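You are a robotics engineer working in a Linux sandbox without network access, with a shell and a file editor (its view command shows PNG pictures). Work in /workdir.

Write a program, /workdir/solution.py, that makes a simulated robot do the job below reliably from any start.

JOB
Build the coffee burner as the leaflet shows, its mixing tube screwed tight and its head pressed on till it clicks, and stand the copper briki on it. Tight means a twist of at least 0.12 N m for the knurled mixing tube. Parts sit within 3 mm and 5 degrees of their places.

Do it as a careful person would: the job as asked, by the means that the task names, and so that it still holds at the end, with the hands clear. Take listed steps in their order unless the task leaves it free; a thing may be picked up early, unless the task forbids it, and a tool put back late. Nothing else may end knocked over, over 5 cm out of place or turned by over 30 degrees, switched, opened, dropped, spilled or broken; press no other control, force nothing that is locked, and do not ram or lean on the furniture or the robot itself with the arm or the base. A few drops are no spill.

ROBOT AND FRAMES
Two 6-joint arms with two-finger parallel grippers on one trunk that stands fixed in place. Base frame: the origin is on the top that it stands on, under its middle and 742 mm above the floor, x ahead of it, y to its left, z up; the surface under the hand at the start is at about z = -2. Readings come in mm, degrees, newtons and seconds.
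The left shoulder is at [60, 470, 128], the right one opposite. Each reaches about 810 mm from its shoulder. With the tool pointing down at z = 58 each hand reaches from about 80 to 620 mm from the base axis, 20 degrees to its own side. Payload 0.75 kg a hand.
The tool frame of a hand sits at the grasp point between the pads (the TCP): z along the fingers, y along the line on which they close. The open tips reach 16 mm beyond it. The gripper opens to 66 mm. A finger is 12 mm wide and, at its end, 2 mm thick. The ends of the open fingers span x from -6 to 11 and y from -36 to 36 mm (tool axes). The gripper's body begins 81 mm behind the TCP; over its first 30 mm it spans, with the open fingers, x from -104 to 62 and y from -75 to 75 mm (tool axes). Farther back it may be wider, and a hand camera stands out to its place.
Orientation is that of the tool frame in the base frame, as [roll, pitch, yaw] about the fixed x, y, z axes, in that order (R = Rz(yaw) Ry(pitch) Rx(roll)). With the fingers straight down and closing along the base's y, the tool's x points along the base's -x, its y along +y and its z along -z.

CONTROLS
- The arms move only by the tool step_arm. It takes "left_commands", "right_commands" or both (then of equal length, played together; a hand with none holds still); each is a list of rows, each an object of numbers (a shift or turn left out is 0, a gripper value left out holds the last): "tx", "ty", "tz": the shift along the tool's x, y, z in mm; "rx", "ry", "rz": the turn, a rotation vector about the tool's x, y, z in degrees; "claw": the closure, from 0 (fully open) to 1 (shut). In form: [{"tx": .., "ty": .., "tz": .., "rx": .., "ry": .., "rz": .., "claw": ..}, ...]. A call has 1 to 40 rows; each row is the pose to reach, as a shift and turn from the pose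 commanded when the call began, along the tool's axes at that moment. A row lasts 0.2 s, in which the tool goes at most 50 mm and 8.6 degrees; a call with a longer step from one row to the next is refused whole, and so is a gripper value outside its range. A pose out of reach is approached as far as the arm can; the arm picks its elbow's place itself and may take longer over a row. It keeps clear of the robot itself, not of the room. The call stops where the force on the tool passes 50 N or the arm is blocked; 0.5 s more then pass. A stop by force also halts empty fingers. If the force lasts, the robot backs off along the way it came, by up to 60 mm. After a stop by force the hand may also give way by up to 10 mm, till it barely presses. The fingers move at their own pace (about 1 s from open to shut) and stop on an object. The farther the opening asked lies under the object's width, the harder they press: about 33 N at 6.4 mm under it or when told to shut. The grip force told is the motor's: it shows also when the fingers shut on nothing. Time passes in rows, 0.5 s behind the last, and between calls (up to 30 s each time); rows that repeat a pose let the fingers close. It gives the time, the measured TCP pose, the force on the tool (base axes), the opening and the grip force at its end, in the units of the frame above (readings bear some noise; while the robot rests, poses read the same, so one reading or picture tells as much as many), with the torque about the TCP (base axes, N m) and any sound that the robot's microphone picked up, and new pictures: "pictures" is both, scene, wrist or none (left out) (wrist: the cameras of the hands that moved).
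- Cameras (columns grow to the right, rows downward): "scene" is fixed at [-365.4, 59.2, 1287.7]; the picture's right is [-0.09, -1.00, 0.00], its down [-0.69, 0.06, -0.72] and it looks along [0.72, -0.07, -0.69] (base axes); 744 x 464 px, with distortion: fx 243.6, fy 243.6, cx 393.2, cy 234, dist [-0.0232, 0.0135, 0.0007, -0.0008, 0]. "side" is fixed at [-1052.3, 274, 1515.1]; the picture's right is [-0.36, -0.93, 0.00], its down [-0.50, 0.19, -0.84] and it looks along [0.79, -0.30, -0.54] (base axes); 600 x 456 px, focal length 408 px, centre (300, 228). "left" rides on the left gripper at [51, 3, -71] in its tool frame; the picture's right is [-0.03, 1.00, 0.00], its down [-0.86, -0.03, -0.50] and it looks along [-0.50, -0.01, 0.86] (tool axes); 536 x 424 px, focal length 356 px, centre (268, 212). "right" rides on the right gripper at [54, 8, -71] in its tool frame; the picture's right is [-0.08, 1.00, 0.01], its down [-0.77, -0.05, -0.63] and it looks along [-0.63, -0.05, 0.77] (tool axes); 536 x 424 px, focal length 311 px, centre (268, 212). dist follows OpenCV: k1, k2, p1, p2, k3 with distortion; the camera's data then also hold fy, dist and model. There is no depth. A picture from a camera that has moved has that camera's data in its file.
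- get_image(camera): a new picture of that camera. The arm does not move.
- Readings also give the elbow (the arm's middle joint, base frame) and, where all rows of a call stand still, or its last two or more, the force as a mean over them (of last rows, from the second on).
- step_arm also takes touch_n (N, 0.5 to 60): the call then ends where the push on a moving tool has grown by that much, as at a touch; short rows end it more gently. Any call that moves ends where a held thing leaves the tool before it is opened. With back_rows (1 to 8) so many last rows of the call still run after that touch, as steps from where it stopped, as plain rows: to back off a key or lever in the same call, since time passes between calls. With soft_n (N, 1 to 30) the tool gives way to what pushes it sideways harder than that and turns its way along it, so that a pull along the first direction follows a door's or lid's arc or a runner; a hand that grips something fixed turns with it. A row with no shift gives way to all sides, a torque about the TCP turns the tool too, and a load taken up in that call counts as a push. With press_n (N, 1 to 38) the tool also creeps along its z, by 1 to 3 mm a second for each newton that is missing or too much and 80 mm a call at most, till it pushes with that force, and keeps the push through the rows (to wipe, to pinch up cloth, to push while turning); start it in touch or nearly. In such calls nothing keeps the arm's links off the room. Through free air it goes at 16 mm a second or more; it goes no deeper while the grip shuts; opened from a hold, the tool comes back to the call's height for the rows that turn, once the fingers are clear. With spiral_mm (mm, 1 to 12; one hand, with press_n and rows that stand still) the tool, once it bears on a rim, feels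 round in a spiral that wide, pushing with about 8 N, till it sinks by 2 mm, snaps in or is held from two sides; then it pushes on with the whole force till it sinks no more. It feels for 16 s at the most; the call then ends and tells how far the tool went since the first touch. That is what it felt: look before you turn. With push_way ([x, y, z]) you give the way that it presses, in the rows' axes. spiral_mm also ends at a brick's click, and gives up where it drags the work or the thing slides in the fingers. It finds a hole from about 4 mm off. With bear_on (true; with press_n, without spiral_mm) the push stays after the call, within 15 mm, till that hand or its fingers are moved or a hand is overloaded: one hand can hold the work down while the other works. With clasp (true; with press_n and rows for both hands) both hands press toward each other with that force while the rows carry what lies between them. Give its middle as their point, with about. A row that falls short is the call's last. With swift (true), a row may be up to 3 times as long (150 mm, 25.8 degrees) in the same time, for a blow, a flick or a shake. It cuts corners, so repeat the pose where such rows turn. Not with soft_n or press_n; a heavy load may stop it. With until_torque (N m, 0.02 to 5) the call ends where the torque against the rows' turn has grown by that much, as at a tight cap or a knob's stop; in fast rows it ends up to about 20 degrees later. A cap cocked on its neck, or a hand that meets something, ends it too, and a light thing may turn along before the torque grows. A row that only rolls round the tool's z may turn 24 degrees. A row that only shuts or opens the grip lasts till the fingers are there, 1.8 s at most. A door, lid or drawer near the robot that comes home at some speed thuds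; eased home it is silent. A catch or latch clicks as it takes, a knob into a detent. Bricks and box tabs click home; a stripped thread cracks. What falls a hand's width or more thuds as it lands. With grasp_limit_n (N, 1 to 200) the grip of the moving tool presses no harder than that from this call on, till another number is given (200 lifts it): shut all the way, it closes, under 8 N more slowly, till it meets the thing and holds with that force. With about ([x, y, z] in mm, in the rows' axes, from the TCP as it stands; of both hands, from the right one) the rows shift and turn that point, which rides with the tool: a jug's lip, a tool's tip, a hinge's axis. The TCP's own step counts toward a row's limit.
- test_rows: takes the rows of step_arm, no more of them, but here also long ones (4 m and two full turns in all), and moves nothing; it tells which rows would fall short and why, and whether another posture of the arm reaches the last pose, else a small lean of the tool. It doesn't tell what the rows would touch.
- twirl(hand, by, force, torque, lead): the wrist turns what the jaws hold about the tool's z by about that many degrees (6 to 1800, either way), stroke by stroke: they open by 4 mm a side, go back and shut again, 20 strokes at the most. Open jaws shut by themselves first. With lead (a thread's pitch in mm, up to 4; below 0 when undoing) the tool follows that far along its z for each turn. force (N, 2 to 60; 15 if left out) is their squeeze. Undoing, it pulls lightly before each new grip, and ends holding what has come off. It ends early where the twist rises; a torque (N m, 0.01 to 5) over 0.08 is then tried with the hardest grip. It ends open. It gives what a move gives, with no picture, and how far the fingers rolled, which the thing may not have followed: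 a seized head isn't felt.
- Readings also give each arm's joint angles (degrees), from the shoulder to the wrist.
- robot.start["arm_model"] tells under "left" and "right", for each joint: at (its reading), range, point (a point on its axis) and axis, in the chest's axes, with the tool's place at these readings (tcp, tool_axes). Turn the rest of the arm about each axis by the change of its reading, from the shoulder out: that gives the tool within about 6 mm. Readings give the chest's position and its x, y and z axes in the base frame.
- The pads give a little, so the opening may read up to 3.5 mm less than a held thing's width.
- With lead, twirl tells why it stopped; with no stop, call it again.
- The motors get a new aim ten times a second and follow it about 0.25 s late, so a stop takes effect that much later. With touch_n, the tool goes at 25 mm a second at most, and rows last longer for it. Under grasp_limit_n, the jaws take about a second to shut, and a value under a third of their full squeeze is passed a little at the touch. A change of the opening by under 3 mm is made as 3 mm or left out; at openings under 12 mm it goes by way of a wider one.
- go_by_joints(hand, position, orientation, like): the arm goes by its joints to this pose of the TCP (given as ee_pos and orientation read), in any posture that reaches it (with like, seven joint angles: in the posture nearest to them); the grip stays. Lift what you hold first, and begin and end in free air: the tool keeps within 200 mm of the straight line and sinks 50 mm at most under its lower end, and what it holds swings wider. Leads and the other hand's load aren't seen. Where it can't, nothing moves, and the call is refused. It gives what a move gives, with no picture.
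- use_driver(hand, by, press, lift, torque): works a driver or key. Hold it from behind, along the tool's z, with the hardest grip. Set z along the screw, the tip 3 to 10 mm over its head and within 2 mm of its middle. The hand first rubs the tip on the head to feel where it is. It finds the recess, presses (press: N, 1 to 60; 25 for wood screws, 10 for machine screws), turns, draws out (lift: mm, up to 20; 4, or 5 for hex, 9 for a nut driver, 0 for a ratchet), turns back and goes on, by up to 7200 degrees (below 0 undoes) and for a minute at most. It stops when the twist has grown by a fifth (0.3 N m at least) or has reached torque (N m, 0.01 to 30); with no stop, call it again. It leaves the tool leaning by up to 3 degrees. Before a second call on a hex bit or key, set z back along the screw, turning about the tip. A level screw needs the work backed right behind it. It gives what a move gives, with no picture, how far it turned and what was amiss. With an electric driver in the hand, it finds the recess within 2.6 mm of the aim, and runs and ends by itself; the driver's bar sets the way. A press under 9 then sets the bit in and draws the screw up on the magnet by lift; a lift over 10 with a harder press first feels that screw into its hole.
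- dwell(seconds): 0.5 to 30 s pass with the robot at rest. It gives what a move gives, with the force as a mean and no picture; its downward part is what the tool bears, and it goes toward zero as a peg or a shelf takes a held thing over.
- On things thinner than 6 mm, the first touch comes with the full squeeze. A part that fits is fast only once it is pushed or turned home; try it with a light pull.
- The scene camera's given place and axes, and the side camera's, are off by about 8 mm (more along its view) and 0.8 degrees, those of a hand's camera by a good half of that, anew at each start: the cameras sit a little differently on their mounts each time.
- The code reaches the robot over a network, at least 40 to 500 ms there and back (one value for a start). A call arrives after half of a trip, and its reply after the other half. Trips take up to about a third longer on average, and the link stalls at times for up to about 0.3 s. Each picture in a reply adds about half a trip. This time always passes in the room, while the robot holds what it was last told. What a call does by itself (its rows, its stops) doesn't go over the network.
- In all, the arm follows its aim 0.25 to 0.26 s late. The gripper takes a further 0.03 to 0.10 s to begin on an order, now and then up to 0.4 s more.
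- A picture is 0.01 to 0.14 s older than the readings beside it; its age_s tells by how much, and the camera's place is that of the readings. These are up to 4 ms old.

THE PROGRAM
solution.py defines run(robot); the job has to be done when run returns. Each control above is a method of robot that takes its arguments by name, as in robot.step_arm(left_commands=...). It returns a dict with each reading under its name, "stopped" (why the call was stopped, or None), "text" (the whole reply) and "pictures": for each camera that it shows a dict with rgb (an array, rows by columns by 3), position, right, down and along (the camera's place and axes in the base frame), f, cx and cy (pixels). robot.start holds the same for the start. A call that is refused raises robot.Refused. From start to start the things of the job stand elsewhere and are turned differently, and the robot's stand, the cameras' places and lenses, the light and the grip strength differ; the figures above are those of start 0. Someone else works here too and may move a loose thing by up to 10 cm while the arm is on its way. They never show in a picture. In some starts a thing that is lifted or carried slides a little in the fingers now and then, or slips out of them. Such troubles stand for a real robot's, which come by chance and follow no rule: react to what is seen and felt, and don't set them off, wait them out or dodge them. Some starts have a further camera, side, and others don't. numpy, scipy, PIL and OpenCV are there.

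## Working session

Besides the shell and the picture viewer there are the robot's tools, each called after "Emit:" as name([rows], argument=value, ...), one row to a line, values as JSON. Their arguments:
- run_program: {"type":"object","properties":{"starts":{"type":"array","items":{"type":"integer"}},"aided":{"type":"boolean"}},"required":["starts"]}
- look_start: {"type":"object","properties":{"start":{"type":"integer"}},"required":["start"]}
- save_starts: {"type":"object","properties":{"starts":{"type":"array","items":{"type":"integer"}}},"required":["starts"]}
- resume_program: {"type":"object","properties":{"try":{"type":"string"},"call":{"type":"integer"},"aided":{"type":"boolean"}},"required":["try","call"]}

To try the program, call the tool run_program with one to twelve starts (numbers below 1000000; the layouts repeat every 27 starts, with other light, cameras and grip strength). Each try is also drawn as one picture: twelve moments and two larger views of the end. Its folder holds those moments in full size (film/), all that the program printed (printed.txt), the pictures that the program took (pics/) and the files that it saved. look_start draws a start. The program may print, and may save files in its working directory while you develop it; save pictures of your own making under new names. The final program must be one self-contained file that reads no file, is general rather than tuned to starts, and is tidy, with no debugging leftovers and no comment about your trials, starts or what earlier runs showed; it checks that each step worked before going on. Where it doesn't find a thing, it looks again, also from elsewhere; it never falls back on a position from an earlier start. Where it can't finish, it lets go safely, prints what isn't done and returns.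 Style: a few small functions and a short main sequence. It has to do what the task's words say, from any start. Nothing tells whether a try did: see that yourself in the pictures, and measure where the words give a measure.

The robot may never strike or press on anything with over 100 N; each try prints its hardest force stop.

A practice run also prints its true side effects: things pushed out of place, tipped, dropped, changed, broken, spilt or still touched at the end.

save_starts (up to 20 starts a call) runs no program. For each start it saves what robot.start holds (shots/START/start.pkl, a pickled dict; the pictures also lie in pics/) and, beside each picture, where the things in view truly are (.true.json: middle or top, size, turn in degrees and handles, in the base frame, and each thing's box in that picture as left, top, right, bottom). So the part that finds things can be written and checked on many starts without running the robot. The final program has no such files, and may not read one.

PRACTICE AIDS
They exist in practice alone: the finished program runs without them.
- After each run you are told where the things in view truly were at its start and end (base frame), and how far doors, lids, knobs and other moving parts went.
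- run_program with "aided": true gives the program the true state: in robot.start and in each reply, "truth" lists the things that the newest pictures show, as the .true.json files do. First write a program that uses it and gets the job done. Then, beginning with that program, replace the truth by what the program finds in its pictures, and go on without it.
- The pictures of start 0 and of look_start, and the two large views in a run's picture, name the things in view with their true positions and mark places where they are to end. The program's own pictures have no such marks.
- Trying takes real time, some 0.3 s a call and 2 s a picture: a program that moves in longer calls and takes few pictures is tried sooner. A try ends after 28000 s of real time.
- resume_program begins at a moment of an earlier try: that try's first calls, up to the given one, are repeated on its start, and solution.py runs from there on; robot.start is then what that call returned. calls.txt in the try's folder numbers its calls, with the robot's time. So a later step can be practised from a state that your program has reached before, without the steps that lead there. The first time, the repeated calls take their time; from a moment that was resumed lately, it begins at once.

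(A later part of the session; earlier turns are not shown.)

```bash
cd /workdir; python3 -c "
import pickle, json, numpy as np
s=pickle.load(open('shots/0/start.pkl','rb'))
for k,v in s.items():
    if k=='pictures':
        for c,p in v.items(): print(c,{a:(b if a!='rgb' else b.shape) for a,b in p.items()})
    else: print(k,repr(v))
for i in range(20):
    s=pickle.load(open(f'shots/{i}/start.pkl','rb'))
    t=json.load(open(f'shots/{i}/pics/000_scene.true.json'))
    print('---',i,list(s['pictures']),s['left_ee_pos'],s['right_ee_pos'], s['pictures']['scene']['position'], s['pictures']['scene']['f'], s['pictures']['scene']['rgb'].shape,s['pictures']['left']['f'],s['pictures']['right']['f'],s['pictures']['left']['rgb'].shape)
    for th in t['things']: print('   ',th['name'],th['centre'],th['size'],th['yaw'],th['tilt'],th['foot_top_z'], {k:v for k,v in th.items() if k not in ('name','centre','size','yaw','tilt','foot_top_z')})
"; python3 -c "import cv2,scipy,sys;print(cv2.__version__,scipy.__version__,sys.version)"; pip list 2>/dev/null; which gcc g++ cc
```

```text
stopped None
text 'time: 0.0\nleft_ee_pos: [299.9, 468.6, 317.7]\nleft_orientation: [179.8, -1.1, -180.0]\nleft_force: [0.0, -0.5, 0.6]\nleft_ft_torque: [0.0, -0.02, 0.0]\nleft_gripper_width: 66.0\nleft_grip_force: 0.0\nleft_joint angles: [0.5, -19.4, 0.0, 92.6, -0.2, 108.0, 0.4]\nleft_elbow: [17.0, 470.0, 431.2]\nright_ee_pos: [320.0, -467.0, 323.7]\nright_orientation: [-180.0, -1.0, -180.0]\nright_force: [0.8, 0.5, -0.7]\nright_ft_torque: [0.01, -0.04, 0.01]\nright_gripper_width: 66.0\nright_grip_force: 0.2\nright_joint angles: [0.7, -15.5, 0.0, 87.9, 0.0, 108.5, 0.7]\nright_elbow: [37.0, -469.9, 433.0]\nchest position: [0.1, -0.0, 128.1]\nchest axes: [[1.0, 0.0, 0.0], [0.0, 1.0, 0.0], [0.0, 0.0, 1.0]]'
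time 0.0
left_ee_pos [299.9, 468.6, 317.7]
left_orientation [179.8, -1.1, -180.0]
left_force [0.0, -0.5, 0.6]
left_ft_torque [0.0, -0.02, 0.0]
left_gripper_width 66.0
left_grip_force 0.0
left_joint angles [0.5, -19.4, 0.0, 92.6, -0.2, 108.0, 0.4]
left_elbow [17.0, 470.0, 431.2]
right_ee_pos [320.0, -467.0, 323.7]
right_orientation [-180.0, -1.0, -180.0]
right_force [0.8, 0.5, -0.7]
right_ft_torque [0.01, -0.04, 0.01]
right_gripper_width 66.0
right_grip_force 0.2
right_joint angles [0.7, -15.5, 0.0, 87.9, 0.0, 108.5, 0.7]
right_elbow [37.0, -469.9, 433.0]
chest position [0.1, -0.0, 128.1]
chest axes [[1.0, 0.0, 0.0], [0.0, 1.0, 0.0], [0.0, 0.0, 1.0]]
scene {'position': array([-365.4,   59.2, 1287.7]), 'right': array([-0.0939, -0.9956,  0.    ]), 'down': array([-0.6877,  0.0649, -0.7231]), 'along': array([ 0.7199, -0.0679, -0.6908]), 'f': 243.6, 'cx': 393.2, 'cy': 234.0, 'fy': 243.6, 'dist': array([-0.0232,  0.0135,  0.0007, -0.0008,  0.    ]), 'model': 'radial', 'age_s': 0.049, 'rgb': (464, 744, 3)}
right {'position': array([ 266.7, -459.3,  395.8]), 'right': array([ 0.0753,  0.9971, -0.0094]), 'down': array([ 0.7829, -0.0534,  0.6198]), 'along': array([ 0.6175, -0.0541, -0.7848]), 'f': 311.3, 'cx': 268.0, 'cy': 212.0, 'age_s': 0.045, 'rgb': (424, 536, 3)}
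left {'position': array([250.1, 472.5, 390.4]), 'right': array([0.0339, 0.9994, 0.0066]), 'down': array([ 0.8732, -0.0329,  0.4863]), 'along': array([ 0.4862, -0.0108, -0.8737]), 'f': 356.2, 'cx': 268.0, 'cy': 212.0, 'age_s': 0.037, 'rgb': (424, 536, 3)}
side {'position': array([-1052.3,   274. ,  1515.1]), 'right': array([-0.3554, -0.9347,  0.    ]), 'down': array([-0.504 ,  0.1916, -0.8422]), 'along': array([ 0.7872, -0.2993, -0.5392]), 'f': 408.4, 'cx': 300.0, 'cy': 228.0, 'age_s': 0.091, 'rgb': (456, 600, 3)}
arm_model {'left': {'at': [0.49, -19.38, 0.0, 92.56, -0.19, 107.96, 0.38], 'range': [[-175.0, 175.0], [-104.0, 70.0], [0.0, 0.0], [2.0, 178.0], [-175.0, 175.0], [-105.0, 126.0], [-175.0, 175.0]], 'point': [[60.0, 470.0, -48.0], [60.0, 470.0, 0.0], [60.0, 470.0, 0.0], [16.6, 470.4, 302.8], [208.1, 468.7, 360.7], [303.8, 467.9, 389.6], [301.7, 468.3, 284.9]], 'axis': [[0.0, 0.0, -1.0], [0.0085, 1.0, 0.0], [0.0, 0.0, 0.0], [0.0085, 1.0, 0.0], [-0.9572, 0.0082, -0.2893], [0.0076, 1.0, 0.0031], [0.0198, -0.0033, 0.9998]], 'slides': [False, False, False, False, False, False, False], 'tcp': [299.9, 468.6, 189.9], 'tool_axes': [[-0.9998, 0.0002, 0.019], [0.0002, 1.0, 0.0032], [-0.019, 0.0033, -0.9998]]}, 'right': {'at': [0.68, -15.46, 0.0, 87.94, -0.01, 108.51, 0.66], 'range': [[-175.0, 175.0], [-104.0, 70.0], [0.0, 0.0], [2.0, 178.0], [-175.0, 175.0], [-105.0, 126.0], [-175.0, 175.0]], 'point': [[60.0, -470.0, -48.0], [60.0, -470.0, 0.0], [60.0, -470.0, 0.0], [37.4, -470.3, 305.1], [228.1, -468.0, 365.3], [323.5, -466.9, 395.4], [321.7, -466.9, 290.6]], 'axis': [[0.0, 0.0, 1.0], [-0.0118, 0.9999, 0.0], [0.0, 0.0, 0.0], [-0.0118, 0.9999, 0.0], [0.9536, 0.0113, 0.301], [-0.0118, 0.9999, -0.0001], [-0.0174, -0.0003, -0.9998]], 'slides': [False, False, False, False, False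, False, False], 'tcp': [320.1, -467.0, 195.6], 'tool_axes': [[-0.9999, 0.0005, 0.0166], [0.0005, 1.0, -0.0004], [-0.0166, -0.0003, -0.9999]]}}
--- 0 ['scene', 'right', 'left', 'side'] [299.9, 468.6, 317.7] [320.0, -467.0, 323.7] [-365.4   59.2 1287.7] 243.6 (464, 744, 3) 356.2 311.3 (424, 536, 3)
    burner body [170.0, -102.0, 54.0] [125.0, 125.0, 113.0] 7.0 0 [-2.0, 110.0] {'box': [400, 315, 424, 331]}
    flame cap [162.0, 67.0, 4.0] [44.0, 44.0, 13.0] 47.0 0 [-2.0, 10.0] {'box': [375, 335, 383, 344]}
    copper briki [219.0, -239.0, 41.0] [139.0, 58.0, 88.0] 60.0 0 [-2.0, 85.0] {'box': [423, 312, 448, 333]}
    knurled mixing tube [29.0, 266.0, 9.0] [22.0, 22.0, 40.0] -158.0 90 [-2.0, 20.0] {'box': [336, 364, 343, 374]}
    burner head [66.0, 114.0, 5.0] [42.0, 42.0, 15.0] 100.0 0 [-2.0, 13.0] {'box': [367, 354, 375, 363]}
    cappuccino cup [392.0, 437.0, 30.0] [107.0, 86.0, 65.0] -64.0 0 [-2.0, 62.0] {'box': [303, 294, 323, 311]}
    pot rest rack [265.0, -431.0, 8.0] [52.0, 141.0, 21.0] -16.0 0 [-2.0, 19.0] {'box': [453, 307, 478, 321]}
    wine jug [318.0, 773.0, 53.0] [111.0, 81.0, 110.0] -26.0 0 [-2.0, 108.0] {'box': [238, 303, 262, 327]}
    ouzo glass [637.0, -566.0, 52.0] [45.0, 45.0, 110.0] -71.0 0 [-2.0, 107.0] {'box': [465, 251, 475, 265]}
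--- 1 ['scene', 'right', 'left', 'side'] [396.0, 468.5, 274.8] [304.0, -431.2, 281.5] [-92.    1.7 638.9] 399.8 (464, 744, 3) 341.9 312.3 (424, 536, 3)
    burner body [143.0, -5.0, 50.0] [118.0, 118.0, 107.0] 97.0 0 [-4.0, 103.0] {'box': [351, 214, 430, 306]}
    flame cap [316.0, 202.0, 2.0] [42.0, 42.0, 12.0] -67.0 0 [-4.0, 8.0] {'box': [269, 173, 292, 194]}
    pot rest [79.0, -108.0, 33.0] [41.0, 4.0, 65.0] -107.0 0 [1.0, 66.0] {'box': [444, 294, 472, 313]}
    pot rest [112.0, -118.0, 33.0] [41.0, 4.0, 65.0] -107.0 0 [1.0, 66.0] {'box': [450, 273, 477, 293]}
    pot rest [145.0, -127.0, 33.0] [41.0, 4.0, 65.0] -107.0 0 [1.0, 66.0] {'box': [455, 253, 482, 274]}
    pot rest [178.0, -137.0, 33.0] [41.0, 4.0, 65.0] -107.0 0 [1.0, 66.0] {'box': [460, 234, 486, 256]}
    copper briki [198.0, -298.0, 38.0] [132.0, 55.0, 83.0] -31.0 0 [-4.0, 79.0] {'box': [530, 195, 590, 279]}
    knurled mixing tube [228.0, 125.0, 7.0] [21.0, 21.0, 38.0] 69.0 90 [-4.0, 17.0] {'box': [306, 217, 329, 234]}
    burner head [2.0, 144.0, 3.0] [40.0, 40.0, 14.0] 170.0 0 [-4.0, 10.0] {'box': [277, 342, 305, 370]}
    cappuccino cup [473.0, 552.0, 29.0] [107.0, 86.0, 65.0] -58.0 0 [-4.0, 61.0] {'box': [80, 84, 145, 132]}
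    ouzo glass [609.0, -427.0, 52.0] [50.0, 50.0, 111.0] -19.0 0 [-4.0, 107.0] {'box': [570, 27, 618, 86]}
    leaflet [470.0, -77.0, 124.0] [406.0, 186.0, 256.0] -77.0 0 [-4.0, 252.0] {'box': [303, -24, 554, 177]}
    pot rest rack [125.0, -136.0, 6.0] [50.0, 134.0, 20.0] -107.0 0 [-4.0, 16.0] {'box': [443, 242, 491, 327]}
--- 2 ['scene', 'right', 'left', 'side'] [331.6, 121.8, 236.9] [323.1, -139.1, 236.7] [-98.4 -23.7 637.2] 340.1 (464, 744, 3) 328.5 341.3 (424, 536, 3)
    burner body [158.0, 45.0, 52.0] [132.0, 132.0, 119.0] -148.0 0 [-8.0, 112.0] {'box': [235, 227, 317, 310]}
    flame cap [303.0, 230.0, -1.0] [47.0, 47.0, 13.0] -137.0 0 [-8.0, 6.0] {'box': [169, 234, 193, 257]}
    pot rest [120.0, -109.0, 34.0] [46.0, 4.0, 73.0] -84.0 0 [-2.0, 70.0] {'box': [351, 249, 374, 265]}
    pot rest [158.0, -105.0, 34.0] [46.0, 4.0, 73.0] -84.0 0 [-2.0, 70.0] {'box': [342, 233, 365, 249]}
    pot rest [197.0, -101.0, 34.0] [46.0, 4.0, 73.0] -84.0 0 [-2.0, 70.0] {'box': [334, 216, 357, 233]}
    pot rest [235.0, -97.0, 34.0] [46.0, 4.0, 73.0] -84.0 0 [-2.0, 70.0] {'box': [326, 200, 348, 219]}
    copper briki [333.0, -223.0, 39.0] [148.0, 62.0, 93.0] -53.0 0 [-8.0, 86.0] {'box': [352, 124, 396, 197]}
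    knurled mixing tube [311.0, 136.0, 4.0] [23.0, 23.0, 43.0] 157.0 90 [-8.0, 16.0] {'box': [217, 215, 231, 237]}
    burner head [170.0, 237.0, 0.0] [45.0, 45.0, 16.0] 54.0 0 [-8.0, 8.0] {'box': [174, 293, 201, 317]}
    leaflet [481.0, 150.0, 128.0] [429.0, 197.0, 271.0] -93.0 0 [-8.0, 264.0] {'box': [29, 29, 304, 232]}
    pot rest rack [179.0, -118.0, 4.0] [55.0, 149.0, 22.0] -84.0 0 [-8.0, 15.0] {'box': [330, 205, 386, 278]}
    ouzo glass [605.0, -409.0, 49.0] [51.0, 51.0, 113.0] -67.0 0 [-8.0, 106.0] {'box': [392, 33, 416, 83]}
--- 3 ['scene', 'right', 'left', 'side'] [285.7, 30.9, 234.8] [348.4, -273.2, 236.3] [-101.2  -10.4  632.4] 383.1 (464, 744, 3) 326.4 286.4 (424, 536, 3)
    burner body [181.0, -9.0, 50.0] [128.0, 128.0, 116.0] 176.0 0 [-8.0, 108.0] {'box': [282, 157, 367, 256]}
    flame cap [122.0, 243.0, -2.0] [45.0, 45.0, 13.0] -31.0 0 [-8.0, 5.0] {'box': [170, 266, 199, 293]}
    pot rest [99.0, -127.0, 32.0] [44.0, 4.0, 70.0] -107.0 0 [-3.0, 67.0] {'box': [395, 237, 425, 254]}
    pot rest [135.0, -137.0, 32.0] [44.0, 4.0, 70.0] -107.0 0 [-3.0, 67.0] {'box': [397, 215, 426, 233]}
    pot rest [170.0, -148.0, 32.0] [44.0, 4.0, 70.0] -107.0 0 [-3.0, 67.0] {'box': [399, 194, 427, 213]}
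    pot rest [206.0, -158.0, 32.0] [44.0, 4.0, 70.0] -107.0 0 [-3.0, 67.0] {'box': [400, 174, 429, 194]}
    copper briki [137.0, -310.0, 37.0] [143.0, 60.0, 90.0] 6.0 0 [-8.0, 82.0] {'box': [493, 158, 543, 255]}
    knurled mixing tube [222.0, 143.0, 3.0] [23.0, 23.0, 41.0] -74.0 90 [-8.0, 15.0] {'box': [226, 205, 252, 225]}
    burner head [255.0, 348.0, 0.0] [43.0, 43.0, 15.0] 148.0 0 [-8.0, 8.0] {'box': [108, 205, 138, 230]}
    leaflet [462.0, -177.0, 120.0] [406.0, 186.0, 256.0] -101.0 0 [-8.0, 248.0] {'box': [276, -10, 518, 124]}
    pot rest rack [148.0, -157.0, 3.0] [54.0, 144.0, 22.0] -107.0 0 [-8.0, 14.0] {'box': [398, 183, 435, 267]}
    ouzo glass [354.0, -575.0, 47.0] [52.0, 52.0, 109.0] -68.0 0 [-8.0, 101.0] {'box': [579, 48, 639, 111]}
--- 4 ['scene', 'right', 'left', 'side'] [286.9, 20.3, 237.1] [368.5, -342.5, 240.2] [-8.910e+01  5.000e-01  6.416e+02] 369.2 (464, 744, 3) 348.6 342.5 (424, 536, 3)
    burner body [225.0, 34.0, 53.0] [128.0, 128.0, 115.0] -62.0 0 [-5.0, 111.0] {'box': [332, 182, 412, 270]}
    flame cap [191.0, 222.0, 2.0] [45.0, 45.0, 13.0] -83.0 0 [-5.0, 8.0] {'box': [260, 243, 285, 265]}
    pot rest [36.0, -132.0, 36.0] [44.0, 4.0, 70.0] -115.0 0 [1.0, 71.0] {'box': [459, 319, 488, 341]}
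    pot rest [70.0, -148.0, 36.0] [44.0, 4.0, 70.0] -115.0 0 [1.0, 71.0] {'box': [467, 299, 495, 321]}
    pot rest [103.0, -163.0, 36.0] [44.0, 4.0, 70.0] -115.0 0 [1.0, 71.0] {'box': [474, 279, 502, 303]}
    pot rest [137.0, -179.0, 36.0] [44.0, 4.0, 70.0] -115.0 0 [1.0, 71.0] {'box': [482, 261, 509, 284]}
    copper briki [217.0, -337.0, 40.0] [143.0, 60.0, 90.0] 40.0 0 [-5.0, 85.0] {'box': [546, 196, 607, 273]}
    knurled mixing tube [112.0, 174.0, 7.0] [23.0, 23.0, 41.0] 125.0 90 [-5.0, 18.0] {'box': [280, 282, 306, 302]}
    burner head [97.0, 327.0, 3.0] [43.0, 43.0, 15.0] -79.0 0 [-5.0, 11.0] {'box': [194, 288, 222, 313]}
    leaflet [502.0, 7.0, 123.0] [403.0, 185.0, 254.0] -83.0 0 [-5.0, 250.0] {'box': [270, 11, 491, 173]}
    ouzo glass [601.0, -441.0, 52.0] [48.0, 48.0, 114.0] -9.0 0 [-5.0, 109.0] {'box': [555, 70, 576, 112]}
    pot rest rack [80.0, -169.0, 6.0] [54.0, 144.0, 22.0] -115.0 0 [-5.0, 17.0] {'box': [455, 268, 512, 356]}
--- 5 ['scene', 'right', 'left', 'side'] [395.4, 471.8, 261.6] [348.2, -437.3, 268.6] [-106.9  -31.2  633.8] 311.1 (464, 744, 3) 306.3 347.5 (424, 536, 3)
    burner body [184.0, -15.0, 46.0] [117.0, 117.0, 105.0] -154.0 0 [-6.0, 99.0] {'box': [260, 200, 327, 269]}
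    flame cap [24.0, 93.0, -1.0] [41.0, 41.0, 12.0] 76.0 0 [-6.0, 5.0] {'box': [274, 324, 297, 347]}
    pot rest [237.0, -303.0, 30.0] [40.0, 4.0, 64.0] -164.0 0 [-2.0, 62.0] {'box': [394, 146, 408, 171]}
    pot rest [246.0, -336.0, 30.0] [40.0, 4.0, 64.0] -164.0 0 [-2.0, 62.0] {'box': [403, 138, 418, 162]}
    pot rest [256.0, -368.0, 30.0] [40.0, 4.0, 64.0] -164.0 0 [-2.0, 62.0] {'box': [413, 129, 428, 154]}
    pot rest [266.0, -401.0, 30.0] [40.0, 4.0, 64.0] -164.0 0 [-2.0, 62.0] {'box': [422, 121, 437, 146]}
    copper briki [61.0, -247.0, 35.0] [130.0, 55.0, 82.0] -4.0 0 [-6.0, 76.0] {'box': [408, 198, 446, 265]}
    knurled mixing tube [55.0, 177.0, 4.0] [21.0, 21.0, 38.0] 19.0 90 [-6.0, 14.0] {'box': [229, 335, 249, 355]}
    burner head [258.0, 122.0, 1.0] [40.0, 40.0, 14.0] 69.0 0 [-6.0, 8.0] {'box': [218, 236, 239, 255]}
    ouzo glass [376.0, -619.0, 46.0] [46.0, 46.0, 105.0] -131.0 0 [-6.0, 99.0] {'box': [460, 46, 488, 92]}
    pot rest rack [238.0, -356.0, 3.0] [49.0, 132.0, 20.0] -164.0 0 [-6.0, 13.0] {'box': [392, 134, 443, 183]}
    cappuccino cup [602.0, 369.0, 30.0] [120.0, 97.0, 73.0] -125.0 0 [-6.0, 66.0] {'box': [20, 143, 96, 191]}
    wine jug [650.0, 676.0, 49.0] [111.0, 81.0, 111.0] -50.0 0 [-6.0, 104.0] {}
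--- 6 ['scene', 'right', 'left', 'side'] [280.6, 69.1, 278.6] [336.9, -246.8, 236.9] [-102.9   17.3  632.4] 367.9 (464, 744, 3) 323.4 341.8 (424, 536, 3)
    burner body [145.0, 99.0, 49.0] [115.0, 115.0, 104.0] 36.0 0 [-3.0, 101.0] {'box': [306, 163, 378, 248]}
    flame cap [179.0, 398.0, 2.0] [41.0, 41.0, 12.0] -157.0 0 [-3.0, 8.0] {'box': [189, 151, 211, 170]}
    pot rest [53.0, -284.0, 33.0] [40.0, 4.0, 63.0] -39.0 0 [1.0, 64.0] {'box': [556, 318, 580, 336]}
    pot rest [74.0, -258.0, 33.0] [40.0, 4.0, 63.0] -39.0 0 [1.0, 64.0] {'box': [540, 300, 564, 316]}
    pot rest [96.0, -232.0, 33.0] [40.0, 4.0, 63.0] -39.0 0 [1.0, 64.0] {'box': [527, 282, 549, 298]}
    pot rest [117.0, -207.0, 33.0] [40.0, 4.0, 63.0] -39.0 0 [1.0, 64.0] {'box': [512, 264, 535, 280]}
    copper briki [223.0, -104.0, 37.0] [128.0, 54.0, 81.0] 21.0 0 [-3.0, 78.0] {'box': [449, 160, 488, 245]}
    knurled mixing tube [-4.0, -82.0, 7.0] [20.0, 20.0, 37.0] -26.0 90 [-3.0, 17.0] {'box': [410, 317, 432, 341]}
    burner head [200.0, 260.0, 4.0] [39.0, 39.0, 14.0] 83.0 0 [-3.0, 11.0] {'box': [259, 159, 281, 180]}
    leaflet [454.0, -8.0, 136.0] [442.0, 203.0, 279.0] -94.0 0 [-3.0, 276.0] {'box': [319, -16, 646, 177]}
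    pot rest rack [95.0, -254.0, 6.0] [48.0, 130.0, 19.0] -39.0 0 [-3.0, 16.0] {'box': [496, 260, 576, 343]}
    ouzo glass [562.0, -489.0, 48.0] [51.0, 51.0, 102.0] -32.0 0 [-3.0, 98.0] {'box': [660, 77, 733, 130]}
--- 7 ['scene', 'right', 'left', 'side'] [317.3, 155.9, 238.1] [343.0, -74.4, 237.4] [-94.7  18.5 638.8] 337.5 (464, 744, 3) 289.7 347.5 (424, 536, 3)
    burner body [185.0, 116.0, 52.0] [120.0, 120.0, 108.0] -77.0 0 [-2.0, 106.0] {'box': [344, 189, 409, 267]}
    flame cap [268.0, 411.0, 4.0] [43.0, 43.0, 12.0] 24.0 0 [-2.0, 10.0] {'box': [256, 169, 274, 185]}
    pot rest [11.0, -127.0, 36.0] [42.0, 4.0, 66.0] -89.0 0 [3.0, 69.0] {'box': [478, 352, 506, 365]}
    pot rest [45.0, -127.0, 36.0] [42.0, 4.0, 66.0] -89.0 0 [3.0, 69.0] {'box': [482, 330, 508, 345]}
    pot rest [80.0, -126.0, 36.0] [42.0, 4.0, 66.0] -89.0 0 [3.0, 69.0] {'box': [484, 310, 511, 325]}
    pot rest [115.0, -126.0, 36.0] [42.0, 4.0, 66.0] -89.0 0 [3.0, 69.0] {'box': [487, 290, 512, 306]}
    copper briki [211.0, -27.0, 40.0] [134.0, 56.0, 84.0] 163.0 0 [-2.0, 83.0] {'box': [435, 208, 475, 258]}
    knurled mixing tube [330.0, 37.0, 9.0] [21.0, 21.0, 39.0] 28.0 90 [-2.0, 19.0] {'box': [423, 181, 436, 200]}
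    burner head [314.0, 204.0, 5.0] [41.0, 41.0, 15.0] 133.0 0 [-2.0, 13.0] {'box': [348, 172, 366, 190]}
< truncated lines 127-152 >
..., 299]}
    burner head [-3.0, 192.0, 1.0] [42.0, 42.0, 15.0] -151.0 0 [-7.0, 8.0] {'box': [260, 310, 283, 332]}
    leaflet [513.0, -70.0, 132.0] [440.0, 202.0, 278.0] -95.0 0 [-7.0, 271.0] {'box': [338, 7, 593, 193]}
    pot rest rack [311.0, -220.0, 4.0] [52.0, 140.0, 21.0] -175.0 0 [-7.0, 14.0] {'box': [459, 202, 526, 234]}
--- 10 ['scene', 'right', 'left', 'side'] [349.0, 45.0, 230.4] [332.3, -253.8, 282.3] [-90.6  19.7 642.8] 384.5 (464, 744, 3) 322.7 309.2 (424, 536, 3)
    burner body [238.0, 104.0, 45.0] [117.0, 117.0, 106.0] 135.0 0 [-8.0, 98.0] {'box': [331, 175, 408, 260]}
    flame cap [-6.0, 282.0, -2.0] [42.0, 42.0, 12.0] -109.0 0 [-8.0, 4.0] {'box': [212, 317, 239, 344]}
    pot rest [315.0, -204.0, 29.0] [41.0, 4.0, 64.0] 168.0 0 [-3.0, 61.0] {'box': [539, 211, 559, 243]}
    pot rest [307.0, -237.0, 29.0] [41.0, 4.0, 64.0] 168.0 0 [-3.0, 61.0] {'box': [558, 219, 578, 250]}
    pot rest [300.0, -270.0, 29.0] [41.0, 4.0, 64.0] 167.0 0 [-3.0, 61.0] {'box': [575, 227, 597, 259]}
    pot rest [293.0, -304.0, 29.0] [41.0, 4.0, 64.0] 168.0 0 [-3.0, 61.0] {'box': [595, 236, 617, 268]}
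    copper briki [244.0, -104.0, 33.0] [131.0, 55.0, 83.0] 14.0 0 [-8.0, 75.0] {'box': [469, 204, 509, 292]}
    knurled mixing tube [86.0, -24.0, 2.0] [21.0, 21.0, 38.0] -56.0 90 [-8.0, 13.0] {'box': [408, 319, 434, 338]}
    burner head [75.0, 136.0, -1.0] [40.0, 40.0, 14.0] -115.0 0 [-8.0, 6.0] {'box': [314, 296, 338, 321]}
    leaflet [500.0, 8.0, 130.0] [438.0, 201.0, 277.0] -85.0 0 [-8.0, 269.0] {'box': [338, -12, 618, 195]}
    pot rest rack [290.0, -251.0, 2.0] [49.0, 133.0, 20.0] 168.0 0 [-8.0, 12.0] {'box': [525, 226, 606, 284]}
    ouzo glass [553.0, -488.0, 44.0] [46.0, 46.0, 104.0] -90.0 0 [-8.0, 96.0] {'box': [668, 136, 729, 184]}
--- 11 ['scene', 'right', 'left', 'side'] [286.6, 25.2, 235.5] [402.5, -379.8, 272.8] [-98.6 -20.2 636.1] 377.3 (464, 744, 3) 324.4 338.9 (424, 536, 3)
    burner body [213.0, 19.0, 50.0] [116.0, 116.0, 105.0] 29.0 0 [-3.0, 102.0] {'box': [269, 182, 343, 265]}
    flame cap [132.0, 262.0, 3.0] [41.0, 41.0, 12.0] 70.0 0 [-3.0, 9.0] {'box': [170, 306, 196, 331]}
    pot rest [193.0, -193.0, 34.0] [40.0, 4.0, 64.0] -55.0 0 [2.0, 66.0] {'box': [420, 189, 434, 208]}
    pot rest [220.0, -173.0, 34.0] [40.0, 4.0, 64.0] -54.0 0 [2.0, 66.0] {'box': [404, 179, 419, 199]}
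    pot rest [248.0, -153.0, 34.0] [40.0, 4.0, 64.0] -54.0 0 [2.0, 66.0] {'box': [389, 170, 403, 189]}
    pot rest [275.0, -134.0, 34.0] [40.0, 4.0, 64.0] -54.0 0 [2.0, 66.0] {'box': [374, 161, 388, 181]}
    copper briki [47.0, -230.0, 38.0] [130.0, 54.0, 82.0] 88.0 0 [-3.0, 79.0] {'box': [444, 248, 517, 288]}
    knurled mixing tube [6.0, 248.0, 8.0] [21.0, 21.0, 37.0] 160.0 90 [-3.0, 18.0] {'box': [190, 380, 209, 407]}
    burner head [214.0, 173.0, 4.0] [39.0, 39.0, 14.0] 122.0 0 [-3.0, 11.0] {'box': [217, 248, 241, 270]}
    leaflet [479.0, 76.0, 130.0] [419.0, 192.0, 265.0] -100.0 0 [-3.0, 262.0] {'box': [70, -12, 361, 185]}
    ouzo glass [520.0, -509.0, 46.0] [46.0, 46.0, 97.0] -91.0 0 [-3.0, 94.0] {'box': [491, 17, 523, 67]}
    pot rest rack [242.0, -174.0, 7.0] [49.0, 131.0, 20.0] -54.0 0 [-3.0, 17.0] {'box': [372, 167, 443, 223]}
--- 12 ['scene', 'right', 'left', 'side'] [299.7, 470.0, 311.8] [344.6, -444.4, 318.1] [-89.8 -25.5 645.3] 363.7 (464, 744, 3) 286.6 316.5 (424, 536, 3)
    burner body [225.0, -105.0, 50.0] [126.0, 126.0, 114.0] -170.0 0 [-7.0, 107.0] {'box': [297, 226, 369, 310]}
    flame cap [128.0, 55.0, -1.0] [45.0, 45.0, 13.0] 128.0 0 [-7.0, 5.0] {'box': [254, 341, 281, 366]}
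    pot rest [214.0, -429.0, 32.0] [44.0, 4.0, 69.0] -89.0 0 [-2.0, 67.0] {'box': [479, 214, 499, 234]}
    pot rest [251.0, -428.0, 32.0] [44.0, 4.0, 69.0] -89.0 0 [-2.0, 67.0] {'box': [470, 201, 490, 220]}
    pot rest [287.0, -427.0, 32.0] [44.0, 4.0, 69.0] -89.0 0 [-2.0, 67.0] {'box': [461, 189, 480, 207]}
    pot rest [324.0, -426.0, 32.0] [44.0, 4.0, 69.0] -89.0 0 [-2.0, 67.0] {'box': [452, 177, 471, 196]}
    copper briki [149.0, -258.0, 37.0] [141.0, 59.0, 89.0] 175.0 0 [-7.0, 82.0] {'box': [400, 244, 445, 306]}
    knurled mixing tube [252.0, 43.0, 4.0] [22.0, 22.0, 41.0] 19.0 90 [-7.0, 15.0] {'box': [251, 281, 269, 302]}
    burner head [157.0, 281.0, 0.0] [43.0, 43.0, 15.0] 130.0 0 [-7.0, 8.0] {'box': [119, 368, 149, 396]}
    cappuccino cup [415.0, 467.0, 28.0] [118.0, 95.0, 71.0] -105.0 0 [-7.0, 64.0] {'box': [-29, 251, 54, 305]}
    pot rest rack [269.0, -442.0, 3.0] [53.0, 143.0, 21.0] -89.0 0 [-7.0, 14.0] {'box': [446, 186, 503, 247]}
    ouzo glass [604.0, -484.0, 41.0] [48.0, 48.0, 98.0] -56.0 0 [-7.0, 90.0] {'box': [415, 83, 439, 126]}
    wine jug [409.0, 791.0, 53.0] [121.0, 88.0, 121.0] -30.0 0 [-7.0, 113.0] {}
--- 13 ['scene', 'right', 'left', 'side'] [287.5, 12.5, 236.1] [311.3, -279.4, 289.7] [-91.2  -1.8 639.6] 332.4 (464, 744, 3) 348.5 335.9 (424, 536, 3)
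    burner body [222.0, 117.0, 52.0] [125.0, 125.0, 113.0] 30.0 0 [-5.0, 108.0] {'box': [251, 210, 319, 287]}
    flame cap [126.0, 338.0, 1.0] [44.0, 44.0, 13.0] 34.0 0 [-5.0, 8.0] {'box': [165, 294, 190, 316]}
    pot rest [352.0, -308.0, 34.0] [43.0, 4.0, 69.0] -45.0 0 [0.0, 69.0] {'box': [478, 182, 492, 200]}
    pot rest [377.0, -282.0, 34.0] [43.0, 4.0, 69.0] -46.0 0 [0.0, 69.0] {'box': [464, 173, 478, 192]}
    pot rest [403.0, -257.0, 34.0] [43.0, 4.0, 69.0] -45.0 0 [0.0, 69.0] {'box': [451, 164, 464, 184]}
    pot rest [429.0, -231.0, 34.0] [43.0, 4.0, 69.0] -45.0 0 [0.0, 69.0] {'box': [438, 156, 451, 175]}
    copper briki [159.0, -159.0, 39.0] [139.0, 58.0, 88.0] 167.0 0 [-5.0, 83.0] {'box': [411, 243, 445, 304]}
    knurled mixing tube [186.0, -33.0, 6.0] [22.0, 22.0, 40.0] -62.0 90 [-5.0, 17.0] {'box': [351, 265, 372, 282]}
    burner head [73.0, 58.0, 3.0] [42.0, 42.0, 15.0] 20.0 0 [-5.0, 10.0] {'box': [306, 315, 328, 340]}
    leaflet [447.0, 84.0, 136.0] [447.0, 205.0, 282.0] -76.0 0 [-5.0, 277.0] {'box': [159, 36, 410, 233]}
    pot rest rack [400.0, -280.0, 6.0] [52.0, 141.0, 21.0] -45.0 0 [-5.0, 16.0] {'box': [430, 166, 493, 214]}
    ouzo glass [606.0, -504.0, 45.0] [46.0, 46.0, 100.0] -35.0 0 [-5.0, 95.0] {'box': [520, 91, 552, 135]}
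--- 14 ['scene', 'right', 'left', 'side'] [299.9, 468.9, 317.4] [258.5, -383.4, 323.1] [-102.5  -20.2  633.3] 395.4 (464, 744, 3) 327.1 348.6 (424, 536, 3)
    burner body [290.0, -8.0, 49.0] [127.0, 127.0, 114.0] -73.0 0 [-8.0, 106.0] {'box': [262, 118, 346, 209]}
    flame cap [261.0, 146.0, -2.0] [45.0, 45.0, 13.0] 153.0 0 [-8.0, 5.0] {'box': [220, 204, 245, 228]}
    pot rest [51.0, -240.0, 32.0] [44.0, 4.0, 69.0] -38.0 0 [-3.0, 66.0] {'box': [477, 226, 489, 253]}
    pot rest [73.0, -211.0, 32.0] [44.0, 4.0, 69.0] -38.0 0 [-3.0, 66.0] {'box': [456, 219, 466, 246]}
    pot rest [96.0, -182.0, 32.0] [44.0, 4.0, 69.0] -38.0 0 [-3.0, 66.0] {'box': [434, 213, 445, 239]}
    pot rest [118.0, -153.0, 32.0] [44.0, 4.0, 69.0] -38.0 0 [-3.0, 66.0] {'box': [412, 206, 423, 232]}
    copper briki [242.0, -218.0, 36.0] [141.0, 59.0, 89.0] 81.0 0 [-8.0, 81.0] {'box': [387, 133, 465, 178]}
    knurled mixing tube [27.0, 231.0, 3.0] [22.0, 22.0, 41.0] 73.0 90 [-8.0, 14.0] {'box': [195, 351, 225, 367]}
    burner head [136.0, 53.0, -1.0] [43.0, 43.0, 15.0] 14.0 0 [-8.0, 7.0] {'box': [286, 249, 312, 275]}
    pot rest rack [96.0, -205.0, 3.0] [53.0, 143.0, 21.0] -38.0 0 [-8.0, 13.0] {'box': [403, 208, 492, 263]}
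    cappuccino cup [568.0, 471.0, 26.0] [113.0, 91.0, 68.0] -141.0 0 [-8.0, 60.0] {'box': [-2, 96, 64, 149]}
--- 15 ['scene', 'right', 'left', 'side'] [394.3, 470.4, 201.7] [394.4, -472.0, 201.8] [-106.2  -25.9  632.4] 404.1 (464, 744, 3) 328.1 341.3 (424, 536, 3)
    burner body [178.0, -80.0, 51.0] [121.0, 121.0, 109.0] 45.0 0 [-3.0, 106.0] {'box': [305, 149, 386, 244]}
    flame cap [-27.0, 216.0, 3.0] [43.0, 43.0, 12.0] 117.0 0 [-3.0, 9.0] {'box': [205, 393, 237, 425]}
    pot rest [148.0, -231.0, 35.0] [42.0, 4.0, 66.0] -117.0 0 [1.0, 68.0] {'box': [428, 172, 455, 189]}
    pot rest [179.0, -247.0, 35.0] [42.0, 4.0, 66.0] -117.0 0 [1.0, 68.0] {'box': [428, 152, 454, 171]}
    pot rest [210.0, -263.0, 35.0] [42.0, 4.0, 66.0] -117.0 0 [1.0, 68.0] {'box': [428, 134, 453, 152]}
    pot rest [241.0, -279.0, 35.0] [42.0, 4.0, 66.0] -117.0 0 [1.0, 68.0] {'box': [428, 117, 453, 134]}
    copper briki [214.0, -431.0, 39.0] [135.0, 57.0, 85.0] -129.0 0 [-3.0, 82.0] {'box': [479, 86, 567, 132]}
    knurled mixing tube [199.0, 86.0, 7.0] [21.0, 21.0, 39.0] 162.0 90 [-3.0, 18.0] {'box': [248, 226, 261, 251]}
    burner head [14.0, 129.0, 4.0] [41.0, 41.0, 15.0] -177.0 0 [-3.0, 11.0] {'box': [252, 341, 282, 370]}
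    ouzo glass [433.0, -594.0, 51.0] [46.0, 46.0, 109.0] -13.0 0 [-3.0, 106.0] {'box': [514, -16, 549, 27]}
    cappuccino cup [548.0, 396.0, 31.0] [115.0, 93.0, 70.0] -92.0 0 [-3.0, 66.0] {'box': [-4, 108, 61, 167]}
    leaflet [442.0, -189.0, 128.0] [417.0, 191.0, 263.0] -100.0 0 [-3.0, 260.0] {'box': [187, -16, 465, 144]}
    wine jug [597.0, 683.0, 54.0] [115.0, 84.0, 115.0] -47.0 0 [-3.0, 111.0] {}
    pot rest rack [188.0, -267.0, 7.0] [51.0, 136.0, 20.0] -117.0 0 [-3.0, 17.0] {'box': [430, 128, 462, 201]}
--- 16 ['scene', 'right', 'left', 'side'] [347.9, 53.8, 235.6] [325.6, -262.6, 273.6] [-88.5  26.2 646.8] 349.2 (464, 744, 3) 334.6 338.3 (424, 536, 3)
    burner body [297.0, 37.0, 53.0] [134.0, 134.0, 121.0] -48.0 0 [-8.0, 113.0] {'box': [389, 196, 469, 283]}
    flame cap [143.0, -2.0, -1.0] [48.0, 48.0, 13.0] 93.0 0 [-8.0, 6.0] {'box': [405, 315, 431, 341]}
    pot rest [379.0, -212.0, 34.0] [46.0, 4.0, 73.0] 101.0 0 [-3.0, 71.0] {'box': [536, 239, 573, 256]}
    pot rest [340.0, -220.0, 34.0] [46.0, 4.0, 73.0] 101.0 0 [-3.0, 71.0] {'box': [538, 256, 576, 273]}
    pot rest [302.0, -227.0, 34.0] [46.0, 4.0, 73.0] 101.0 0 [-3.0, 71.0] {'box': [540, 275, 580, 291]}
    pot rest [264.0, -235.0, 34.0] [46.0, 4.0, 73.0] 101.0 0 [-3.0, 71.0] {'box': [542, 294, 584, 310]}
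    copper briki [259.0, -80.0, 39.0] [149.0, 63.0, 94.0] 0.0 0 [-8.0, 86.0] {'box': [451, 235, 493, 325]}
    knurled mixing tube [85.0, 306.0, 4.0] [24.0, 24.0, 43.0] -1.0 90 [-8.0, 16.0] {'box': [242, 287, 263, 312]}
    burner head [159.0, 73.0, 0.0] [45.0, 45.0, 16.0] -96.0 0 [-8.0, 8.0] {'box': [370, 293, 395, 319]}
    leaflet [515.0, 57.0, 123.0] [414.0, 190.0, 262.0] -94.0 0 [-8.0, 254.0] {'box': [343, 44, 581, 239]}
    pot rest rack [318.0, -208.0, 3.0] [56.0, 151.0, 23.0] 101.0 0 [-8.0, 15.0] {'box': [521, 245, 564, 323]}
    ouzo glass [616.0, -448.0, 46.0] [45.0, 45.0, 109.0] -84.0 0 [-8.0, 101.0] {'box': [641, 173, 697, 216]}
--- 17 ['scene', 'right', 'left', 'side'] [286.5, 27.9, 232.4] [393.4, -371.6, 234.9] [-100.6   -6.5  632.4] 334.1 (464, 744, 3) 340.7 287.9 (424, 536, 3)
    burner body [223.0, 36.0, 48.0] [126.0, 126.0, 114.0] 31.0 0 [-9.0, 105.0] {'box': [317, 142, 385, 223]}
    flame cap [-12.0, 243.0, -3.0] [45.0, 45.0, 13.0] -148.0 0 [-9.0, 3.0] {'box': [238, 309, 264, 335]}
    pot rest [163.0, -293.0, 30.0] [44.0, 4.0, 69.0] -127.0 0 [-4.0, 65.0] {'box': [516, 184, 539, 208]}
    pot rest [193.0, -315.0, 30.0] [44.0, 4.0, 69.0] -127.0 0 [-4.0, 65.0] {'box': [524, 169, 546, 193]}
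    pot rest [222.0, -337.0, 30.0] [44.0, 4.0, 69.0] -127.0 0 [-4.0, 65.0] {'box': [531, 156, 554, 178]}
    pot rest [251.0, -359.0, 30.0] [44.0, 4.0, 69.0] -127.0 0 [-4.0, 65.0] {'box': [538, 142, 560, 164]}
    copper briki [132.0, -177.0, 35.0] [141.0, 59.0, 89.0] 178.0 0 [-9.0, 80.0] {'box': [447, 181, 481, 247]}
    knurled mixing tube [121.0, 228.0, 2.0] [22.0, 22.0, 41.0] 89.0 90 [-9.0, 13.0] {'box': [249, 244, 274, 257]}
    burner head [196.0, 404.0, -2.0] [43.0, 43.0, 15.0] 95.0 0 [-9.0, 6.0] {'box': [163, 214, 189, 235]}
    leaflet [465.0, 52.0, 131.0] [444.0, 204.0, 281.0] -90.0 0 [-9.0, 271.0] {'box': [183, -21, 449, 151]}
    pot rest rack [198.0, -337.0, 1.0] [53.0, 142.0, 21.0] -127.0 0 [-9.0, 12.0] {'box': [507, 154, 559, 222]}
    ouzo glass [619.0, -444.0, 40.0] [46.0, 46.0, 99.0] -100.0 0 [-9.0, 90.0] {'box': [521, -1, 551, 48]}
--- 18 ['scene', 'right', 'left', 'side'] [328.3, 129.5, 240.2] [310.3, -167.7, 240.2] [-94.8  -1.4 636.6] 400.3 (464, 744, 3) 314.1 307.7 (424, 536, 3)
    burner body [243.0, 49.0, 54.0] [125.0, 125.0, 113.0] 102.0 0 [-2.0, 111.0] {'box': [302, 147, 380, 242]}
    flame cap [214.0, 232.0, 4.0] [44.0, 44.0, 13.0] -116.0 0 [-2.0, 10.0] {'box': [229, 213, 255, 237]}
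    pot rest [198.0, -95.0, 37.0] [43.0, 4.0, 69.0] -77.0 0 [3.0, 72.0] {'box': [417, 212, 444, 230]}
    pot rest [233.0, -87.0, 37.0] [43.0, 4.0, 69.0] -77.0 0 [3.0, 72.0] {'box': [411, 192, 437, 212]}
    pot rest [269.0, -79.0, 37.0] [43.0, 4.0, 69.0] -77.0 0 [3.0, 72.0] {'box': [406, 174, 431, 194]}
    pot rest [304.0, -71.0, 37.0] [43.0, 4.0, 69.0] -77.0 0 [3.0, 72.0] {'box': [400, 157, 425, 178]}
    copper briki [193.0, -254.0, 42.0] [140.0, 59.0, 88.0] 13.0 0 [-2.0, 86.0] {'box': [506, 178, 554, 273]}
    knurled mixing tube [125.0, 130.0, 9.0] [22.0, 22.0, 40.0] 98.0 90 [-2.0, 20.0] {'box': [282, 263, 308, 278]}
    burner head [61.0, 293.0, 5.0] [42.0, 42.0, 15.0] -109.0 0 [-2.0, 13.0] {'box': [179, 294, 208, 322]}
    leaflet [491.0, 72.0, 135.0] [434.0, 199.0, 274.0] -88.0 0 [-2.0, 272.0] {'box': [193, -5, 461, 149]}
    pot rest rack [254.0, -97.0, 8.0] [53.0, 142.0, 21.0] -77.0 0 [-2.0, 19.0] {'box': [401, 166, 452, 243]}
    ouzo glass [494.0, -407.0, 50.0] [46.0, 46.0, 104.0] -103.0 0 [-2.0, 101.0] {'box': [554, 59, 600, 115]}
--- 19 ['scene', 'right', 'left', 'side'] [286.8, 15.6, 231.5] [286.5, -208.0, 282.4] [-89.5   5.3 641.4] 317.4 (464, 744, 3) 350.3 303.1 (424, 536, 3)
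    burner body [207.0, 38.0, 47.0] [124.0, 124.0, 112.0] 109.0 0 [-9.0, 103.0] {'box': [324, 202, 387, 277]}
    flame cap [35.0, 98.0, -3.0] [44.0, 44.0, 13.0] 148.0 0 [-9.0, 4.0] {'box': [308, 315, 331, 338]}
    pot rest [2.0, -93.0, 30.0] [43.0, 4.0, 68.0] -96.0 0 [-4.0, 64.0] {'box': [409, 342, 435, 354]}
    pot rest [38.0, -97.0, 30.0] [43.0, 4.0, 68.0] -96.0 0 [-4.0, 64.0] {'box': [412, 322, 436, 334]}
    pot rest [74.0, -101.0, 30.0] [43.0, 4.0, 68.0] -96.0 0 [-4.0, 64.0] {'box': [413, 302, 438, 315]}
    pot rest [110.0, -105.0, 30.0] [43.0, 4.0, 68.0] -96.0 0 [-4.0, 64.0] {'box': [415, 283, 439, 297]}
    copper briki [145.0, -316.0, 35.0] [139.0, 58.0, 87.0] 9.0 0 [-9.0, 79.0] {'box': [512, 242, 555, 320]}
    knurled mixing tube [230.0, -129.0, 2.0] [22.0, 22.0, 40.0] 100.0 90 [-9.0, 13.0] {'box': [422, 238, 442, 250]}
    burner head [154.0, 271.0, -1.0] [42.0, 42.0, 15.0] 43.0 0 [-9.0, 6.0] {'box': [237, 255, 259, 275]}
    leaflet [395.0, 94.0, 133.0] [449.0, 206.0, 283.0] -82.0 0 [-9.0, 274.0] {'box': [208, 61, 449, 223]}
    pot rest rack [55.0, -114.0, 2.0] [52.0, 140.0, 21.0] -96.0 0 [-9.0, 12.0] {'box': [409, 287, 443, 364]}
4.12.0 1.16.1 3.13.15 (main, Aug  5 2026, 12:25:43) [GCC 15.3.0]which: no gcc in (/usr/local/sbin:/usr/local/bin:/usr/sbin:/usr/bin:/sbin:/bin)
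which: no g++ in (/usr/local/sbin:/usr/local/bin:/usr/sbin:/usr/bin:/sbin:/bin)
which: no cc in (/usr/local/sbin:/usr/local/bin:/usr/sbin:/usr/bin:/sbin:/bin)
```

Emit:
save_starts(starts=[20,21,22,23,24,25,26,27,28,29,30,31,32,33,34,35,36,37,38,39])

```text
shots/20: start.pkl, pics/000_scene.true.json, pics/000_right.true.json, pics/000_left.true.json, pics/000_side.true.json
shots/21: start.pkl, pics/000_scene.true.json, pics/000_right.true.json, pics/000_left.true.json, pics/000_side.true.json
shots/22: start.pkl, pics/000_scene.true.json, pics/000_right.true.json, pics/000_left.true.json, pics/000_side.true.json
shots/23: start.pkl, pics/000_scene.true.json, pics/000_right.true.json, pics/000_left.true.json, pics/000_side.true.json
shots/24: start.pkl, pics/000_scene.true.json, pics/000_right.true.json, pics/000_left.true.json, pics/000_side.true.json
shots/25: start.pkl, pics/000_scene.true.json, pics/000_right.true.json, pics/000_left.true.json, pics/000_side.true.json
shots/26: start.pkl, pics/000_scene.true.json, pics/000_right.true.json, pics/000_left.true.json, pics/000_side.true.json
shots/27: start.pkl, pics/000_scene.true.json, pics/000_right.true.json, pics/000_left.true.json, pics/000_side.true.json
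shots/28: start.pkl, pics/000_scene.true.json, pics/000_right.true.json, pics/000_left.true.json, pics/000_side.true.json
shots/29: start.pkl, pics/000_scene.true.json, pics/000_right.true.json, pics/000_left.true.json, pics/000_side.true.json
shots/30: start.pkl, pics/000_scene.true.json, pics/000_right.true.json, pics/000_left.true.json, pics/000_side.true.json
shots/31: start.pkl, pics/000_scene.true.json, pics/000_right.true.json, pics/000_left.true.json
shots/32: start.pkl, pics/000_scene.true.json, pics/000_right.true.json, pics/000_left.true.json, pics/000_side.true.json
shots/33: start.pkl, pics/000_scene.true.json, pics/000_right.true.json, pics/000_left.true.json, pics/000_side.true.json
shots/34: start.pkl, pics/000_scene.true.json, pics/000_right.true.json, pics/000_left.true.json, pics/000_side.true.json
shots/35: start.pkl, pics/000_scene.true.json, pics/000_right.true.json, pics/000_left.true.json, pics/000_side.true.json
shots/36: start.pkl, pics/000_scene.true.json, pics/000_right.true.json, pics/000_left.true.json, pics/000_side.true.json
shots/37: start.pkl, pics/000_scene.true.json, pics/000_right.true.json, pics/000_left.true.json, pics/000_side.true.json
shots/38: start.pkl, pics/000_scene.true.json, pics/000_right.true.json, pics/000_left.true.json, pics/000_side.true.json
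shots/39: start.pkl, pics/000_scene.true.json, pics/000_right.true.json, pics/000_left.true.json, pics/000_side.true.json
```

Emit:
look_start(start=1)

```text
time: 0.0
left_ee_pos: [396.0, 468.5, 274.8]
left_orientation: [179.9, -1.2, -180.0]
left_force: [-0.2, -0.9, 0.0]
left_ft_torque: [-0.02, 0.02, 0.01]
left_gripper_width: 66.0
left_grip_force: 0.1
left_joint angles: [0.3, -3.1, 0.0, 84.8, -0.1, 99.6, 0.3]
left_elbow: [102.8, 470.2, 431.1]
right_ee_pos: [304.0, -431.2, 281.5]
right_orientation: [-179.9, -1.0, -180.0]
right_force: [-0.1, 0.7, 0.8]
right_ft_torque: [-0.04, 0.02, 0.0]
right_gripper_width: 66.0
right_grip_force: 0.1
right_joint angles: [9.0, -19.6, 0.0, 99.9, 0.0, 100.8, 8.9]
right_elbow: [15.9, -477.1, 431.0]
chest position: [-0.1, 0.0, 127.8]
chest axes: [[1.0, -0.0005, 0.0], [0.0005, 1.0, 0.0], [0.0, 0.0, 1.0]]
head pan, tilt: [1.4, 62.9]
pictures: runs/003_start1/pics/000_scene.png, runs/003_start1/pics/000_right.png, runs/003_start1/pics/000_left.png, runs/003_start1/pics/000_side.png
```

```bash
cd /workdir; mkdir -p tmp; python3 -c "
import cv2
a=cv2.imread('shots/1/pics/000_scene.png')
cv2.imwrite('tmp/a.png',cv2.resize(a,None,fx=2,fy=2,interpolation=cv2.INTER_CUBIC))
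"
```

```text
(no output)
```

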